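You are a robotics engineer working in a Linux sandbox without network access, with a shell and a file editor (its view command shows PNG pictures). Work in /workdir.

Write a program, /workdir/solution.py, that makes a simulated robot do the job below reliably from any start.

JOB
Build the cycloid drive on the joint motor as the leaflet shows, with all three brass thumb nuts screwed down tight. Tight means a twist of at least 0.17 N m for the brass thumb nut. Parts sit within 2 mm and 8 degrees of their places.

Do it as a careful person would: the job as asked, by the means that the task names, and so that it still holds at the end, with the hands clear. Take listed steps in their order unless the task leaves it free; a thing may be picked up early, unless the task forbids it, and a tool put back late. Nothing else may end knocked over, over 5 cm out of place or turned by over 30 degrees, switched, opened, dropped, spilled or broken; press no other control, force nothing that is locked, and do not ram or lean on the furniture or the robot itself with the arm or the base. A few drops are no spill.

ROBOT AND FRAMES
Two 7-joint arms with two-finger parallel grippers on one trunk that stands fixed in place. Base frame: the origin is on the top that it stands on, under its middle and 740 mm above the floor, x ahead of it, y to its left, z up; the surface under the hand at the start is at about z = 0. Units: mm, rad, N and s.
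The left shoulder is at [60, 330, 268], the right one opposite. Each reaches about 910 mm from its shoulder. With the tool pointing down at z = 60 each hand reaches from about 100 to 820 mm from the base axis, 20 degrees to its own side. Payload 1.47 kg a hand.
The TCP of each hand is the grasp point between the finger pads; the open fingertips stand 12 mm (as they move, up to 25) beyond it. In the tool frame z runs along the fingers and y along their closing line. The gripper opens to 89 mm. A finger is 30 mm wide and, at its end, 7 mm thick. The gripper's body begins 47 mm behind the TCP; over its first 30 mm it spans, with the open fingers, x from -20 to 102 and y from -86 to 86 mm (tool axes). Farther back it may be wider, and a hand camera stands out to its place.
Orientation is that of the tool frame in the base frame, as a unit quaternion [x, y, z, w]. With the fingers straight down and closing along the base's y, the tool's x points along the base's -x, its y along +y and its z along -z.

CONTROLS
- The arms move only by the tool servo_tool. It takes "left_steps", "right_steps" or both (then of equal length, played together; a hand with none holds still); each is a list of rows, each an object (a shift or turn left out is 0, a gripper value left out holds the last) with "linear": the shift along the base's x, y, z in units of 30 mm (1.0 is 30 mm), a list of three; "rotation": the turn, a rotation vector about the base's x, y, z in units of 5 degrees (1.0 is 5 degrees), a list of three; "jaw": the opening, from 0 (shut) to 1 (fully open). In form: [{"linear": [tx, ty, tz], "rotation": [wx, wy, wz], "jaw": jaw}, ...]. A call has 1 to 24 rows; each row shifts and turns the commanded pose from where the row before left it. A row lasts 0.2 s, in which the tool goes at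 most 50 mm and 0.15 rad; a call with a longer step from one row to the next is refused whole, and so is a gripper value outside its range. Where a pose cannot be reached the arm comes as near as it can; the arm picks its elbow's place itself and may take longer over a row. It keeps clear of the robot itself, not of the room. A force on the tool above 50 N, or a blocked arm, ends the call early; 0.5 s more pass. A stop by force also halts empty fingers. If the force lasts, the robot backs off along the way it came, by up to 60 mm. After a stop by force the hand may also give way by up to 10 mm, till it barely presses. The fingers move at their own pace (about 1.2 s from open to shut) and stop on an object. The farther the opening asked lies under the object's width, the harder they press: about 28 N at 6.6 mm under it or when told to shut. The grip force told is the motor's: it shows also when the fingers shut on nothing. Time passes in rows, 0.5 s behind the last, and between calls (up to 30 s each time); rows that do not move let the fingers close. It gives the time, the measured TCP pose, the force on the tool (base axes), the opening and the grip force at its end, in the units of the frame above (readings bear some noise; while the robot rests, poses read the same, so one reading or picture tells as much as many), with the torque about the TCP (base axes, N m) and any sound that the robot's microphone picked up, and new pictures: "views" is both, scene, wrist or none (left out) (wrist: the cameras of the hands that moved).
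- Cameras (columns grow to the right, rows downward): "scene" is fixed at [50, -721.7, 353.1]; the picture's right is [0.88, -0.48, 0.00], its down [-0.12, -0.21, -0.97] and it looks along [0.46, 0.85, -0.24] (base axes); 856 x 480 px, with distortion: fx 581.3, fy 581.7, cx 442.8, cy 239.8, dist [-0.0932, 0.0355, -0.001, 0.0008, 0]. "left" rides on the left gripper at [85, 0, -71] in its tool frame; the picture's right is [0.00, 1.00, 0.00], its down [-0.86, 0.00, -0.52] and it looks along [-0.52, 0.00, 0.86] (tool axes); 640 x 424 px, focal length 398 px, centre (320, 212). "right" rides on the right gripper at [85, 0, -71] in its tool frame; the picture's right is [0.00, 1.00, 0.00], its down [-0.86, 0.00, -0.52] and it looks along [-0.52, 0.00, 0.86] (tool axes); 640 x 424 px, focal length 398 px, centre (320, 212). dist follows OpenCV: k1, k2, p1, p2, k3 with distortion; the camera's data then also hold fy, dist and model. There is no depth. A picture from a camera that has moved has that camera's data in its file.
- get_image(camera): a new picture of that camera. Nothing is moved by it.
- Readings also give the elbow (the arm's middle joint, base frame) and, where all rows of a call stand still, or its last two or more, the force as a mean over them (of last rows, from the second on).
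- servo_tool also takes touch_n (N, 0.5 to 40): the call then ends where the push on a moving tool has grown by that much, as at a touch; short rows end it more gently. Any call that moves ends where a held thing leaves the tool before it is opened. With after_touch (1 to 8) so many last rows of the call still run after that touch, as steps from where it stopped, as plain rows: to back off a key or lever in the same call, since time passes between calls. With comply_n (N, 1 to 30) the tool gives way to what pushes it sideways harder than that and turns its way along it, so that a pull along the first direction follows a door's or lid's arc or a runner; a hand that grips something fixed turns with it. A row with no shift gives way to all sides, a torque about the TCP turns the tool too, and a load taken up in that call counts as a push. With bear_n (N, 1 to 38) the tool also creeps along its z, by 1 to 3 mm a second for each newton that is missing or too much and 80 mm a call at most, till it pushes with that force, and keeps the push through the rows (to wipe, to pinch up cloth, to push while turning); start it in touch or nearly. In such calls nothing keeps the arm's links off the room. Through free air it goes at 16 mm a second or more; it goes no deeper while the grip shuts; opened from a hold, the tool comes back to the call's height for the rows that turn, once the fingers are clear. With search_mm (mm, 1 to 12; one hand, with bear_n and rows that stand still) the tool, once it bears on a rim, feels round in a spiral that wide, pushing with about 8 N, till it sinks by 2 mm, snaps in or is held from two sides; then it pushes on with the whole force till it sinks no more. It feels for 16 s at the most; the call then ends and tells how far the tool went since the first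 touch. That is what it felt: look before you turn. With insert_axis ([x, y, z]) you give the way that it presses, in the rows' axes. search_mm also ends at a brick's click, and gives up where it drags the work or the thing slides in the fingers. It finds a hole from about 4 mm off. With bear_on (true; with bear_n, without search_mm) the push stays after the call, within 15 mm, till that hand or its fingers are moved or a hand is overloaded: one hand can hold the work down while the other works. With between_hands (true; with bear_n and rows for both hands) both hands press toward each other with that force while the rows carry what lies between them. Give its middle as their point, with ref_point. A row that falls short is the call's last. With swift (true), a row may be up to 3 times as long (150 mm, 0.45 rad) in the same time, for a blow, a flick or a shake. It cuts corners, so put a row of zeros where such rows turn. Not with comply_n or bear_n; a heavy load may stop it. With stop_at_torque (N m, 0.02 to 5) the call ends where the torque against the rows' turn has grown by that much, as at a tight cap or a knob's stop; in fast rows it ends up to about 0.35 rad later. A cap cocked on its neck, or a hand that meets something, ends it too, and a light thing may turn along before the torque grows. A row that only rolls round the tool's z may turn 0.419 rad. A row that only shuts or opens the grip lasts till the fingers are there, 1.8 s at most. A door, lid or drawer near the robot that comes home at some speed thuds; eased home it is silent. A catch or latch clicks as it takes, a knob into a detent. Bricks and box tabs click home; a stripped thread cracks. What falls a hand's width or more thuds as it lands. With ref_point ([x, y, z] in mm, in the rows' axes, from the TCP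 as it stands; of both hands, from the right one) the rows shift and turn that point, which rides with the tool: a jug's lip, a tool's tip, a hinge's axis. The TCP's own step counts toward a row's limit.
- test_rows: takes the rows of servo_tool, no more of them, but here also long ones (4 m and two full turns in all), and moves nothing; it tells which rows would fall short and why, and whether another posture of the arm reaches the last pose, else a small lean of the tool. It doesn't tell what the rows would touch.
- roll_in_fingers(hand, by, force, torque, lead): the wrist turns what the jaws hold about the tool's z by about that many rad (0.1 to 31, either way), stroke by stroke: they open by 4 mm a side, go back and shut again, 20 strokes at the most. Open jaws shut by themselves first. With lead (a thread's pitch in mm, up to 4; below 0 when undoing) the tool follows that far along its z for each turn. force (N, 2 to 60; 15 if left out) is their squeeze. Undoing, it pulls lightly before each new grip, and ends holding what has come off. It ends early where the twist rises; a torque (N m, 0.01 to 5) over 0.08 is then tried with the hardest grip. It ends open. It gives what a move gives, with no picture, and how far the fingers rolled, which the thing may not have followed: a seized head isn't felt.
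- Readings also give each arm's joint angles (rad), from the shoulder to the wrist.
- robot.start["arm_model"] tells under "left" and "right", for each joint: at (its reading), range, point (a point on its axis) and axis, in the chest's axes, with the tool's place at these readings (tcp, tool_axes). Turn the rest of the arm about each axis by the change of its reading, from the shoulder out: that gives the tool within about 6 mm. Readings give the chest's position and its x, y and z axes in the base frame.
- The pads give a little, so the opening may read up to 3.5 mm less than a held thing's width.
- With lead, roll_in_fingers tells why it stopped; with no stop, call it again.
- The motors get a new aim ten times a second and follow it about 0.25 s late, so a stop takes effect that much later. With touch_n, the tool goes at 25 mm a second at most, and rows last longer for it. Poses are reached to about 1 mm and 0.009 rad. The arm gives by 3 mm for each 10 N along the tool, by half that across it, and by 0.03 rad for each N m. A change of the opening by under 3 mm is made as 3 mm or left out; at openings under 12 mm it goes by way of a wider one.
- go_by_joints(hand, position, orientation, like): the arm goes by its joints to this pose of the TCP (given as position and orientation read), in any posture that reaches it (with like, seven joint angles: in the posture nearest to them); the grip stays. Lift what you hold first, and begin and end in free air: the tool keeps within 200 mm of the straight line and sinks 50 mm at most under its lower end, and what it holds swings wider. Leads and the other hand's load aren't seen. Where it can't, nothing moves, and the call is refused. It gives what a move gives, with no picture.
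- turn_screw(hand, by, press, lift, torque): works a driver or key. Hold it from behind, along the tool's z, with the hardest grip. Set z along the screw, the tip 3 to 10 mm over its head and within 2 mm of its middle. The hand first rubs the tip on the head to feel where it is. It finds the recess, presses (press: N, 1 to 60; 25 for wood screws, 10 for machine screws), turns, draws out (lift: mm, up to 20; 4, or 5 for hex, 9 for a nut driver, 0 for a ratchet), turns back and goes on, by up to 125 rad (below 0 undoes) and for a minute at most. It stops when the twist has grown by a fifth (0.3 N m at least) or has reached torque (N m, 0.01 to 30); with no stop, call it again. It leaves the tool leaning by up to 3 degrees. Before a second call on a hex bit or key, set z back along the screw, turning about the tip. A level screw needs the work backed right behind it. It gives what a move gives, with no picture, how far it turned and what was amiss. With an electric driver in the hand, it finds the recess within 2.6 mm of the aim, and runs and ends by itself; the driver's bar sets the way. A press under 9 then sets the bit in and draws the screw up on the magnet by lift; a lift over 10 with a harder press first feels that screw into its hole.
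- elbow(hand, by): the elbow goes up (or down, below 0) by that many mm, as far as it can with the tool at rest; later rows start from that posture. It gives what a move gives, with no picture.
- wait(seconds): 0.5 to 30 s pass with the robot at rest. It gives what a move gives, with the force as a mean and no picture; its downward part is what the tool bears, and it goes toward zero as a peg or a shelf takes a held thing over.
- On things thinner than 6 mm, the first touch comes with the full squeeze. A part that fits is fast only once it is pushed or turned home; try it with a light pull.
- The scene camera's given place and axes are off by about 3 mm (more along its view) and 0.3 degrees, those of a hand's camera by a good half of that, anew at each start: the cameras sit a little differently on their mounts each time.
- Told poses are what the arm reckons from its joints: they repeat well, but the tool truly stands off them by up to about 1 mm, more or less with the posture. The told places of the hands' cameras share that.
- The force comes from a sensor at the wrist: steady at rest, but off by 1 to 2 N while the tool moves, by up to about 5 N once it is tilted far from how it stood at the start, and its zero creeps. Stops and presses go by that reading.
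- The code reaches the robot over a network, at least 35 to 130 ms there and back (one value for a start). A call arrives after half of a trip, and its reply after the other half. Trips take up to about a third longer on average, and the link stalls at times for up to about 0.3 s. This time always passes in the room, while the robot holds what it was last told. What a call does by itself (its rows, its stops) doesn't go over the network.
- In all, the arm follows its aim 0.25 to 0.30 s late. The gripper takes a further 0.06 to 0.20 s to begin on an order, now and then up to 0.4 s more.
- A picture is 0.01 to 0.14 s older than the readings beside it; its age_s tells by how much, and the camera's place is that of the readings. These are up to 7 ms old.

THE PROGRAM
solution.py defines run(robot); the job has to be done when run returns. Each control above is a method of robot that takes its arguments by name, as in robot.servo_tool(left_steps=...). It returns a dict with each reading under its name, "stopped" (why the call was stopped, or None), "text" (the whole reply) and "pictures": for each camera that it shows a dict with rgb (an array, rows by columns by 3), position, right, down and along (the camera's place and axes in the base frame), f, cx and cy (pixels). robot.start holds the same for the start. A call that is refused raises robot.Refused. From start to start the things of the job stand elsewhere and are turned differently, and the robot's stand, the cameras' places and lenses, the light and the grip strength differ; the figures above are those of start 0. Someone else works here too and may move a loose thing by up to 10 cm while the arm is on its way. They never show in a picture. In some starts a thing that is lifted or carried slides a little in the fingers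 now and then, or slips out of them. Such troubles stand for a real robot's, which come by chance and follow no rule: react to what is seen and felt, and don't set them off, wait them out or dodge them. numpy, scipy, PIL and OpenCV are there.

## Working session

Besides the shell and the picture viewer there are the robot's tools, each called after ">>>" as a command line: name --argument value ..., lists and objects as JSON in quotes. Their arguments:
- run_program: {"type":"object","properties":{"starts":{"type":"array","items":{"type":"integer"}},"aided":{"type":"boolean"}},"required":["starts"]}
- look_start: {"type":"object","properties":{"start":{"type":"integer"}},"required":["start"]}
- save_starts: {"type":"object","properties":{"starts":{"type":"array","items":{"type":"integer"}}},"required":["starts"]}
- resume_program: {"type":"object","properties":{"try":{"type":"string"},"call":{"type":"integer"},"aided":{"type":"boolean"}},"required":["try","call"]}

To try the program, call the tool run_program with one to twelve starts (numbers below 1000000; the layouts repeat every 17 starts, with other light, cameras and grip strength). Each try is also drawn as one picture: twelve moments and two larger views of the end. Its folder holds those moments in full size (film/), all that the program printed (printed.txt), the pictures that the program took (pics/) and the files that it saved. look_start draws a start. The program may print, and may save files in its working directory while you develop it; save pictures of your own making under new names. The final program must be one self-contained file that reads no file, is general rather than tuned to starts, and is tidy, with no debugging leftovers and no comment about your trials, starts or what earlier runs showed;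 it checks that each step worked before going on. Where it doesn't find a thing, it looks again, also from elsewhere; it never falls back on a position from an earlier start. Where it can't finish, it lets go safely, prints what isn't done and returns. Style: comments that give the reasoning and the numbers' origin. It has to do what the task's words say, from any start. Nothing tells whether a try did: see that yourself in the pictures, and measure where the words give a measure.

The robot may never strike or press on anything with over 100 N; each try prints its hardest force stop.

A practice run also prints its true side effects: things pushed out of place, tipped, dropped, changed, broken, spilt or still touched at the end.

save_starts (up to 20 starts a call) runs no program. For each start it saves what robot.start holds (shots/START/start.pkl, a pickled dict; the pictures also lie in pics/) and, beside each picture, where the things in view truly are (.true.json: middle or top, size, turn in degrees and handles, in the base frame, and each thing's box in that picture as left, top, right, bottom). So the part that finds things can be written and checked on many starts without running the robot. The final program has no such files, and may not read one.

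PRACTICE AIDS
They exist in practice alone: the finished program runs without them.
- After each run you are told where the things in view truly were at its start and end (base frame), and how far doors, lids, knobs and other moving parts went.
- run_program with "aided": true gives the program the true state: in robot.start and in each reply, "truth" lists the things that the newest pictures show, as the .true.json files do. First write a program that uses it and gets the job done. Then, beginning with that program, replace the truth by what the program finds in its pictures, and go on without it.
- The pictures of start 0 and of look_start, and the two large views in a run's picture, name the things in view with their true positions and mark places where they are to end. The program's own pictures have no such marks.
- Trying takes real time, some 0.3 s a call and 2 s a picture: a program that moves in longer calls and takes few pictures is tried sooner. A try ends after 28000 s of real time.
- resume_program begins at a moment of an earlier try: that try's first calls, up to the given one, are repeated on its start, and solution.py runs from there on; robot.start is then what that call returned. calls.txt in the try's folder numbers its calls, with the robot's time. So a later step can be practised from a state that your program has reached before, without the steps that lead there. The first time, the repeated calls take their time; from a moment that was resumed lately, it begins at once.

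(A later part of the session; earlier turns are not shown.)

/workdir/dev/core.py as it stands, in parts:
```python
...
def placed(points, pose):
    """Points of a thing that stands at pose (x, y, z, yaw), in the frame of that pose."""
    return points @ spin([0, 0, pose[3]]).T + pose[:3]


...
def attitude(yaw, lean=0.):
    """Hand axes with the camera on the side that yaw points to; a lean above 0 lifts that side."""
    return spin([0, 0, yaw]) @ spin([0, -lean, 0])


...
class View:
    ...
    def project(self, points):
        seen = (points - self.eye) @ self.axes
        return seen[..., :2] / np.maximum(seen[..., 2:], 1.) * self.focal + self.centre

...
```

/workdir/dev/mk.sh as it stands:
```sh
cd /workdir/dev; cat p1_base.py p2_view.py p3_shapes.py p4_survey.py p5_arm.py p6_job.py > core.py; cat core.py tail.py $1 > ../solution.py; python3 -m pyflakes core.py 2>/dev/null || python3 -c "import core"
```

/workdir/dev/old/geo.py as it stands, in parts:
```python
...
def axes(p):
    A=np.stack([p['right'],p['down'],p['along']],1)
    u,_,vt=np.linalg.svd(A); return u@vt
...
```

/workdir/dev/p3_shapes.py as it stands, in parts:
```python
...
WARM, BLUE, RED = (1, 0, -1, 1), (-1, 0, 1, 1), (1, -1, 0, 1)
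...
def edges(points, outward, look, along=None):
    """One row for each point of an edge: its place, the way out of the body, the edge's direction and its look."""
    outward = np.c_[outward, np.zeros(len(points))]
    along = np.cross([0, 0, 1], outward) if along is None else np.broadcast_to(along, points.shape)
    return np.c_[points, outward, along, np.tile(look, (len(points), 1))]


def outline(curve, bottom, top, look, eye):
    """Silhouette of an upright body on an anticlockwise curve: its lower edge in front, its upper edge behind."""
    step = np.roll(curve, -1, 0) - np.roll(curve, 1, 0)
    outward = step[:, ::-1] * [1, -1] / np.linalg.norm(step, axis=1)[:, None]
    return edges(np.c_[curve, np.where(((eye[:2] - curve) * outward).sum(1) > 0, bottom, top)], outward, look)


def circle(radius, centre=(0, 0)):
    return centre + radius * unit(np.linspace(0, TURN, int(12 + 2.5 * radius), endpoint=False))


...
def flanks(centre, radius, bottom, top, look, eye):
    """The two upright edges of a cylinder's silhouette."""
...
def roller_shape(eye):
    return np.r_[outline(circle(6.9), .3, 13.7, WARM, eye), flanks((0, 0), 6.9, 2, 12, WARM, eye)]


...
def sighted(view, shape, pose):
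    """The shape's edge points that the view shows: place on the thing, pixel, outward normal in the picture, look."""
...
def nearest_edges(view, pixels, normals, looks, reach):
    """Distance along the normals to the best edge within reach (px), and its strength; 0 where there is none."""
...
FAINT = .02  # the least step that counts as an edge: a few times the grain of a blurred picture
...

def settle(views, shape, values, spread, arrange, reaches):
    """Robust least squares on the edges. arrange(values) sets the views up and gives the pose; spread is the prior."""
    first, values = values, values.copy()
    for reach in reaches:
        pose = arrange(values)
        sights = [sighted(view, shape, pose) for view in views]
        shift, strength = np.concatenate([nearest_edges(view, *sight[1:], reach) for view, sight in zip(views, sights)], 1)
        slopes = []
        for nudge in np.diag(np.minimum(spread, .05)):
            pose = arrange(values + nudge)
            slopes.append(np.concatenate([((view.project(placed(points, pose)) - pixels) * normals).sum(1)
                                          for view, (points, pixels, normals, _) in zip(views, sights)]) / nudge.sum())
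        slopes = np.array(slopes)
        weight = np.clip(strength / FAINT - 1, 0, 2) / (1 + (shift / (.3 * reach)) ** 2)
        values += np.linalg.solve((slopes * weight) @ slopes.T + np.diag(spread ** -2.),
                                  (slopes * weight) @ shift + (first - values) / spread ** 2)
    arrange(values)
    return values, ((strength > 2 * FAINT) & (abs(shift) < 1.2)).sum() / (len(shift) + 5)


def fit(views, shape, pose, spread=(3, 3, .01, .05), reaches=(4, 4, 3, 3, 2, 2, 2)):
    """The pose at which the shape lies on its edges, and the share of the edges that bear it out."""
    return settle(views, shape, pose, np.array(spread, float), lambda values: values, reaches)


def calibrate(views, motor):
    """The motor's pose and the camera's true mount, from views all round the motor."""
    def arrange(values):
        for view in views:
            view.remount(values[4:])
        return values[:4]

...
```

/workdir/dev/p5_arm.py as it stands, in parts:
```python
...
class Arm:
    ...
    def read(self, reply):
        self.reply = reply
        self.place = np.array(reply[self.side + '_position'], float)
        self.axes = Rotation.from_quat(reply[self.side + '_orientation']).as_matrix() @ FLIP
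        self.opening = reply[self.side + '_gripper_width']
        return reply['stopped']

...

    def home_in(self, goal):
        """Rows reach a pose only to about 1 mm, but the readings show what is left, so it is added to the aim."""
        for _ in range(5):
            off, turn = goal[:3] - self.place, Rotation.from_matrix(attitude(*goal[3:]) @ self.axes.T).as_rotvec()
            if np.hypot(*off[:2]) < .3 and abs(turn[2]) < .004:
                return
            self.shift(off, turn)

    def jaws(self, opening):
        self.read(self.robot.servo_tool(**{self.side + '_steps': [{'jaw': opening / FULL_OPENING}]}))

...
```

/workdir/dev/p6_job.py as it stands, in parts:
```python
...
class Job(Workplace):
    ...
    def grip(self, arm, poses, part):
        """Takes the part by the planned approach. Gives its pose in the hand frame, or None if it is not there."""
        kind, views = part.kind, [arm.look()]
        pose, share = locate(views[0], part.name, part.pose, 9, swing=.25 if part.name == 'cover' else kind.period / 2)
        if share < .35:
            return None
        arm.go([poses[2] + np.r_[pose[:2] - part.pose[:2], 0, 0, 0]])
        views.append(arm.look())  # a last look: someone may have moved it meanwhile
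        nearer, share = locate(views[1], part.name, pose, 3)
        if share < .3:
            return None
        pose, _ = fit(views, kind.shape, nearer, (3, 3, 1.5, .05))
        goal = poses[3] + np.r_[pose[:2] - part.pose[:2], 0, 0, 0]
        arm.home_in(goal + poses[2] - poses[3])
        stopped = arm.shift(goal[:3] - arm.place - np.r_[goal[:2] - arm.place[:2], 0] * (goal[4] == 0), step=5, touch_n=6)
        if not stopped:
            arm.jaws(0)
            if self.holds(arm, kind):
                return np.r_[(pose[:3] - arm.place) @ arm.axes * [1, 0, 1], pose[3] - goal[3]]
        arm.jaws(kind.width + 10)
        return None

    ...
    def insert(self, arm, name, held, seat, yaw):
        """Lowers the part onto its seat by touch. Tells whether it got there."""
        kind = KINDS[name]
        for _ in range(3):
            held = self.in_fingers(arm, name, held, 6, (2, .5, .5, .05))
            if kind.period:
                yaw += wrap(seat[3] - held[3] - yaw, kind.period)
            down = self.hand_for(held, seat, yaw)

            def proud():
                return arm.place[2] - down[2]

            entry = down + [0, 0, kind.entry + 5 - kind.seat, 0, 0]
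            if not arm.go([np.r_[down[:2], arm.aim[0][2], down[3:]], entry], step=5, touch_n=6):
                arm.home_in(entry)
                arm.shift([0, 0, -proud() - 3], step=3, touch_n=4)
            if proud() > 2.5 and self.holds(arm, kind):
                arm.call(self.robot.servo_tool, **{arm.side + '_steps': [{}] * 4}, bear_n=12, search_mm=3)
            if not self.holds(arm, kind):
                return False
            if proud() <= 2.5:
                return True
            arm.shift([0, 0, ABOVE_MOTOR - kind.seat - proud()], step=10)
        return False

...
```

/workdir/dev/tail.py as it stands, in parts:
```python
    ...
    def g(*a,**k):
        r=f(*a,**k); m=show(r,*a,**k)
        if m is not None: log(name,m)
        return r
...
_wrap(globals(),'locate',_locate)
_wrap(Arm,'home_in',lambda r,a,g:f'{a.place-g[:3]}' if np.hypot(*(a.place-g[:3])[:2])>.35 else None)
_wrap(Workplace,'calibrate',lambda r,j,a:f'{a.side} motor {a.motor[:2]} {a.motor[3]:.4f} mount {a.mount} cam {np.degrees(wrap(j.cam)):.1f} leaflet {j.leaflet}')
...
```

>>> resume_program --try "runs/011_start1" --call 44

```text
start 1: the program ran to its end; ended at 198 s after 132 calls; force stops 0; side effects: none; picture: runs/012_start1/film.png
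truly, at the start (base frame, mm): bronze roller middle [448.0, 132.0, 7.0], turned -132.0 degrees; bronze roller middle [381.0, 278.0, 7.0], turned -77.0 degrees; bronze roller middle [196.0, 221.0, 7.0], turned -14.0 degrees; bronze roller middle [323.0, 224.0, 7.0], turned -44.0 degrees; bronze roller middle [523.0, 53.0, 7.0], turned -118.0 degrees; bronze roller middle [491.0, -8.0, 7.0], turned -136.0 degrees; bronze roller middle [277.0, 272.0, 7.0], turned 82.0 degrees; bronze roller middle [470.0, 45.0, 7.0], turned 144.0 degrees; small bearing middle [141.0, 55.0, 7.0], turned -31.0 degrees; large bearing middle [136.0, -182.0, 5.0], turned 144.0 degrees; lobed disc middle [347.0, -124.0, 9.0], turned -70.0 degrees; output hub middle [331.0, -236.0, 25.0], turned 86.0 degrees; three-armed cover middle [474.0, -185.0, 9.0], turned -94.0 degrees; brass thumb nut middle [277.0, 149.0, 7.0], turned -88.0 degrees; brass thumb nut middle [315.0, 416.0, 7.0], turned 179.0 degrees; brass thumb nut middle [208.0, 93.0, 7.0], turned -30.0 degrees
truly, at the end (base frame, mm): bronze roller middle [448.0, 132.0, 7.0], turned -132.0 degrees; bronze roller middle [381.0, 278.0, 7.0], turned -77.0 degrees; bronze roller middle [196.0, 221.0, 7.0], turned -14.0 degrees; bronze roller middle [323.0, 224.0, 7.0], turned -44.0 degrees; bronze roller middle [523.0, 53.0, 7.0], turned -118.0 degrees; bronze roller middle [491.0, -8.0, 7.0], turned -136.0 degrees; bronze roller middle [277.0, 272.0, 7.0], turned 82.0 degrees; bronze roller middle [470.0, 45.0, 7.0], turned 144.0 degrees; small bearing middle [141.0, 55.0, 7.0], turned -31.0 degrees; large bearing middle [136.0, -182.0, 5.0], turned 144.0 degrees; lobed disc middle [347.0, -124.0, 9.0], turned -70.0 degrees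; output hub middle [331.0, -236.0, 25.0], turned 86.0 degrees; three-armed cover middle [474.0, -185.0, 9.0], turned -94.0 degrees; brass thumb nut middle [277.0, 149.0, 7.0], turned -88.0 degrees; brass thumb nut middle [315.0, 416.0, 7.0], turned 179.0 degrees; brass thumb nut middle [208.0, 93.0, 7.0], turned -30.0 degrees
[0.8 0.4 0.4]
 None [0.3 0.  0. ] err [0.4 0.4 0.2] [[-0.3, -0.3, 1.1, 1.0, 1.0, 2.1, 2.0, 2.0], [0.2, 0.2, 0.1, 0.1, 0.1, -0.1, 0.0, 0.0]]
 None [-0.3  0.   0. ] err [0.8 0.7 0.3] [[0.0, 0.0, 0.0, -1.1, -1.0, -1.0, -2.1, -2.0], [0.0, 0.0, 0.0, 0.1, 0.0, 0.0, 0.5, 0.3]]
 None [0.  0.3 0. ] err [1.  0.3 0.3] [[0.0, 0.0, 0.1, 0.2, 0.2, 0.2, 0.1, 0.2], [0.0, 0.1, 0.8, 0.8, 0.8, 0.9, 2.1, 2.0]]
 None [ 0.  -0.3  0. ] err [0.6 0.5 0. ] [[0.0, 0.0, 0.1, 0.0, 0.0, -0.3, -0.4, -0.4], [0.0, 0.0, -1.2, -1.2, -1.2, -2.2, -2.2, -2.2]]
 dip [0.3 0.  0. ] err [0.5 1.  0.4] [[0.2, 0.2, 1.1, 1.3, 1.2, 2.1, 2.1, 2.3], [0.1, -0.2, -0.2, 0.0, 0.0, 0.1, 0.3, 0.5]]
 dip [-0.3  0.   0. ] err [ 0.9  0.2 -0.5] [[0.2, -0.1, -0.6, -0.7, -0.8, -1.8, -1.9, -2.0], [-0.2, -0.4, -0.8, -0.6, -0.4, -0.3, -0.4, -0.8]]
 dip [0.  0.3 0. ] err [ 1.1  0.3 -0.2] [[0.1, 0.1, 0.2, 0.2, 0.3, 0.2, 0.1, 0.2], [0.3, 0.4, 1.0, 1.2, 1.5, 2.4, 2.3, 2.5]]
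 dip [ 0.  -0.3  0. ] err [0.1 0.8 0.5] [[-0.3, -0.4, -0.4, -0.2, -0.2, -0.3, -0.4, -1.0], [-0.3, -0.4, -1.3, -1.3, -1.3, -1.4, -1.8, -1.9]]
 around [0.3 0.  0. ] err [0.7 0.8 0. ] [[1.0, 1.7, 1.5, 1.6, 2.8, 2.2, 3.3, 3.0], [-0.9, 0.0, -0.2, -0.2, -0.3, 0.0, -0.6, 0.0]]
 around [-0.3  0.   0. ] err [1.2 0.2 0.8] [[-0.3, -0.3, -0.6, -0.9, -1.3, -1.4, -2.4, -1.9], [-0.2, -0.4, -0.6, -0.8, -0.6, -0.7, 0.1, -0.6]]
 around [0.  0.3 0. ] err [1.2 0.4 0.3] [[-0.7, -0.6, -0.7, -0.8, -0.6, -0.3, -0.2, 0.0], [0.6, 0.4, 1.4, 1.2, 2.1, 2.0, 2.6, 2.6]]
 around [ 0.  -0.3  0. ] err [ 0.8  0.7 -0.3] [[0.0, -0.1, -0.9, -0.5, -0.8, -0.4, -0.6, -0.4], [-0.3, -0.7, -1.3, -1.2, -1.4, -1.8, -2.1, -2.1]]
 down [0.3 0.  0. ] err [ 0.3  0.3 -0.3] [[-0.1, 0.6, 1.0, 0.9, 1.1, 2.0, 2.0, 1.9], [-0.1, -0.2, -0.3, -0.4, -0.3, -0.5, -0.6, -0.4]]
 down [-0.3  0.   0. ] err [ 0.9  0.2 -0.1] [[0.2, 0.2, -0.9, -0.8, -0.9, -2.0, -1.6, -1.8], [0.0, 0.1, 0.0, -0.1, -0.1, -0.1, 0.1, -0.1]]
 down [0.  0.3 0. ] err [1.1 0.5 0.8] [[-0.1, 0.0, 0.2, 0.0, 0.2, 0.1, 0.2, 0.2], [0.0, 1.0, 1.1, 0.7, 1.9, 1.8, 1.7, 2.7]]
 down [ 0.  -0.3  0. ] err [0.6 0.6 0.2] [[0.0, -0.4, -0.2, -0.2, -0.2, -0.3, -0.4, -0.5], [-0.2, -1.2, -1.2, -1.4, -1.0, -2.2, -2.2, -2.3]]
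[360.6  20.6 118.3]
[360.6  20.6 118.3]
[360.6  20.6 118.3]
```

```bash
cd /workdir/dev && cat > ed.py <<'E'
def sub(file,old,new,count=1):
    s=open('/workdir/dev/'+file).read()
    assert s.count(old)>=1,(file,old)
    assert count==0 or s.count(old)==count,(file,old,s.count(old))
    open('/workdir/dev/'+file,'w').write(s.replace(old,new))
def between(file,a,b,new):
    s=open('/workdir/dev/'+file).read(); i=s.index(a); j=s.index(b,i+1) if b else len(s)
    open('/workdir/dev/'+file,'w').write(s[:i]+new+s[j:])
E
python3 - <<'E'
from ed import *
between('p3_shapes.py','def settle(','def fit(','''def settle(views, shape, values, spread, arrange, reaches):
    """Robust least squares on the edges. arrange(values) sets the views up and gives the pose; spread is the prior.

    Blur makes a body look a little larger or smaller all round. That swell is fitted too, or it would pass for nearness.
    """
    first = values = np.r_[values, 0.]
    prior = np.r_[spread, .7] ** -2.
    for reach in reaches:
        pose = arrange(values[:-1])
        sights = [sighted(view, shape, pose) for view in views]
        shift, strength = np.concatenate([nearest_edges(view, *sight[1:], reach) for view, sight in zip(views, sights)], 1)
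        shift -= values[-1]
        slopes = []
        for nudge in np.diag(np.minimum(spread, .01)):
            pose = arrange(values[:-1] + nudge)
            slopes.append(np.concatenate([((view.project(placed(points, pose)) - pixels) * normals).sum(1)
                                          for view, (points, pixels, normals, _) in zip(views, sights)]) / nudge.sum())
        slopes = np.array(slopes + [np.ones(len(shift))])
        # Neighbouring points err alike, so they count as fewer than they are.
        weight = np.clip(strength / FAINT - 1, 0, 2) / (1 + (shift / (.35 * reach)) ** 2) * 2 / np.sqrt(len(shift) + 4)
        values = values + np.linalg.solve((slopes * weight) @ slopes.T + np.diag(prior),
                                          (slopes * weight) @ shift + (first - values) * prior)
    arrange(values[:-1])
    return values[:-1], ((strength > 2 * FAINT) & (abs(shift) < 1.2)).sum() / (len(shift) + 5)


''')
sub('p3_shapes.py',"np.r_[outline(circle(6.9), .3, 13.7, WARM, eye), flanks((0, 0), 6.9, 2, 12, WARM, eye)]","np.r_[outline(circle(7), .8, 13.2, WARM, eye), flanks((0, 0), 7, 2, 12, WARM, eye)]")
between('p5_arm.py','    def home_in','    def jaws','''    def home_in(self, goal):
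        """The arm reaches poses in steps of about 1 mm and 0.01 rad. This takes the step that is nearest the goal."""
        for _ in range(3):
            off, turn = goal[:3] - self.place, Rotation.from_matrix(attitude(*goal[3:]) @ self.axes.T).as_rotvec()
            if abs(off[:2]).max() < .6 and abs(turn).max() < .007:
                return
            self.shift(np.round(off * .9), turn * (abs(turn) > .006))

''')
sub('p6_job.py',"(3, 3, 1.5, .05))","(3, 3, .4, .05))")
sub('p6_job.py',"""            if proud() <= 2.5:
                return True""","""            if proud() <= 2.5 and np.hypot(*(arm.place - down[:3])[:2]) < 4:  # farther off, it sank beside its pin
                return True""")
sub('tail.py',"if np.hypot(*(a.place-g[:3])[:2])>.35","if abs((a.place-g[:3])[:2]).max()>.6")
E
sh mk.sh
```

```text
(no output)
```

>>> run_program --starts '[1]' --aided true

```text
start 1: the program ran to its end; ended at 1243 s after 487 calls; force stops 0; side effects: none; picture: runs/013_start1/film.png
truly, at the start (base frame, mm): bronze roller middle [448.0, 132.0, 7.0], turned -132.0 degrees; bronze roller middle [381.0, 278.0, 7.0], turned -77.0 degrees; bronze roller middle [196.0, 221.0, 7.0], turned -14.0 degrees; bronze roller middle [323.0, 224.0, 7.0], turned -44.0 degrees; bronze roller middle [523.0, 53.0, 7.0], turned -118.0 degrees; bronze roller middle [491.0, -8.0, 7.0], turned -136.0 degrees; bronze roller middle [277.0, 272.0, 7.0], turned 82.0 degrees; bronze roller middle [470.0, 45.0, 7.0], turned 144.0 degrees; small bearing middle [141.0, 55.0, 7.0], turned -31.0 degrees; large bearing middle [136.0, -182.0, 5.0], turned 144.0 degrees; lobed disc middle [347.0, -124.0, 9.0], turned -70.0 degrees; output hub middle [331.0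, -236.0, 25.0], turned 86.0 degrees; three-armed cover middle [474.0, -185.0, 9.0], turned -94.0 degrees; brass thumb nut middle [277.0, 149.0, 7.0], turned -88.0 degrees; brass thumb nut middle [315.0, 416.0, 7.0], turned 179.0 degrees; brass thumb nut middle [208.0, 93.0, 7.0], turned -30.0 degrees
truly, at the end (base frame, mm): bronze roller middle [364.0, 2.0, 53.0], turned -119.0 degrees; bronze roller middle [295.0, 30.0, 53.0], turned -65.0 degrees; bronze roller middle [307.0, 59.0, 53.0], turned -51.0 degrees; bronze roller middle [335.0, -10.0, 53.0], turned 64.0 degrees; bronze roller middle [375.0, 30.0, 53.0], turned 110.0 degrees; large bearing middle [335.0, 30.0, 74.0], turned 174.0 degrees; lobed disc middle [335.0, 28.0, 55.0], turned -43.0 degrees; output hub middle [335.0, 30.0, 73.0], turned 161.0 degrees; three-armed cover middle [350.0, 30.0, 80.0], turned -90.0 degrees; brass thumb nut middle [398.0, 30.0, 83.0], turned -158.0 degrees; brass thumb nut middle [303.0, -25.0, 83.0], turned 78.0 degrees; brass thumb nut middle [303.0, 85.0, 83.0], turned -70.0 degrees
The drive is built and its three nuts are tight.
```

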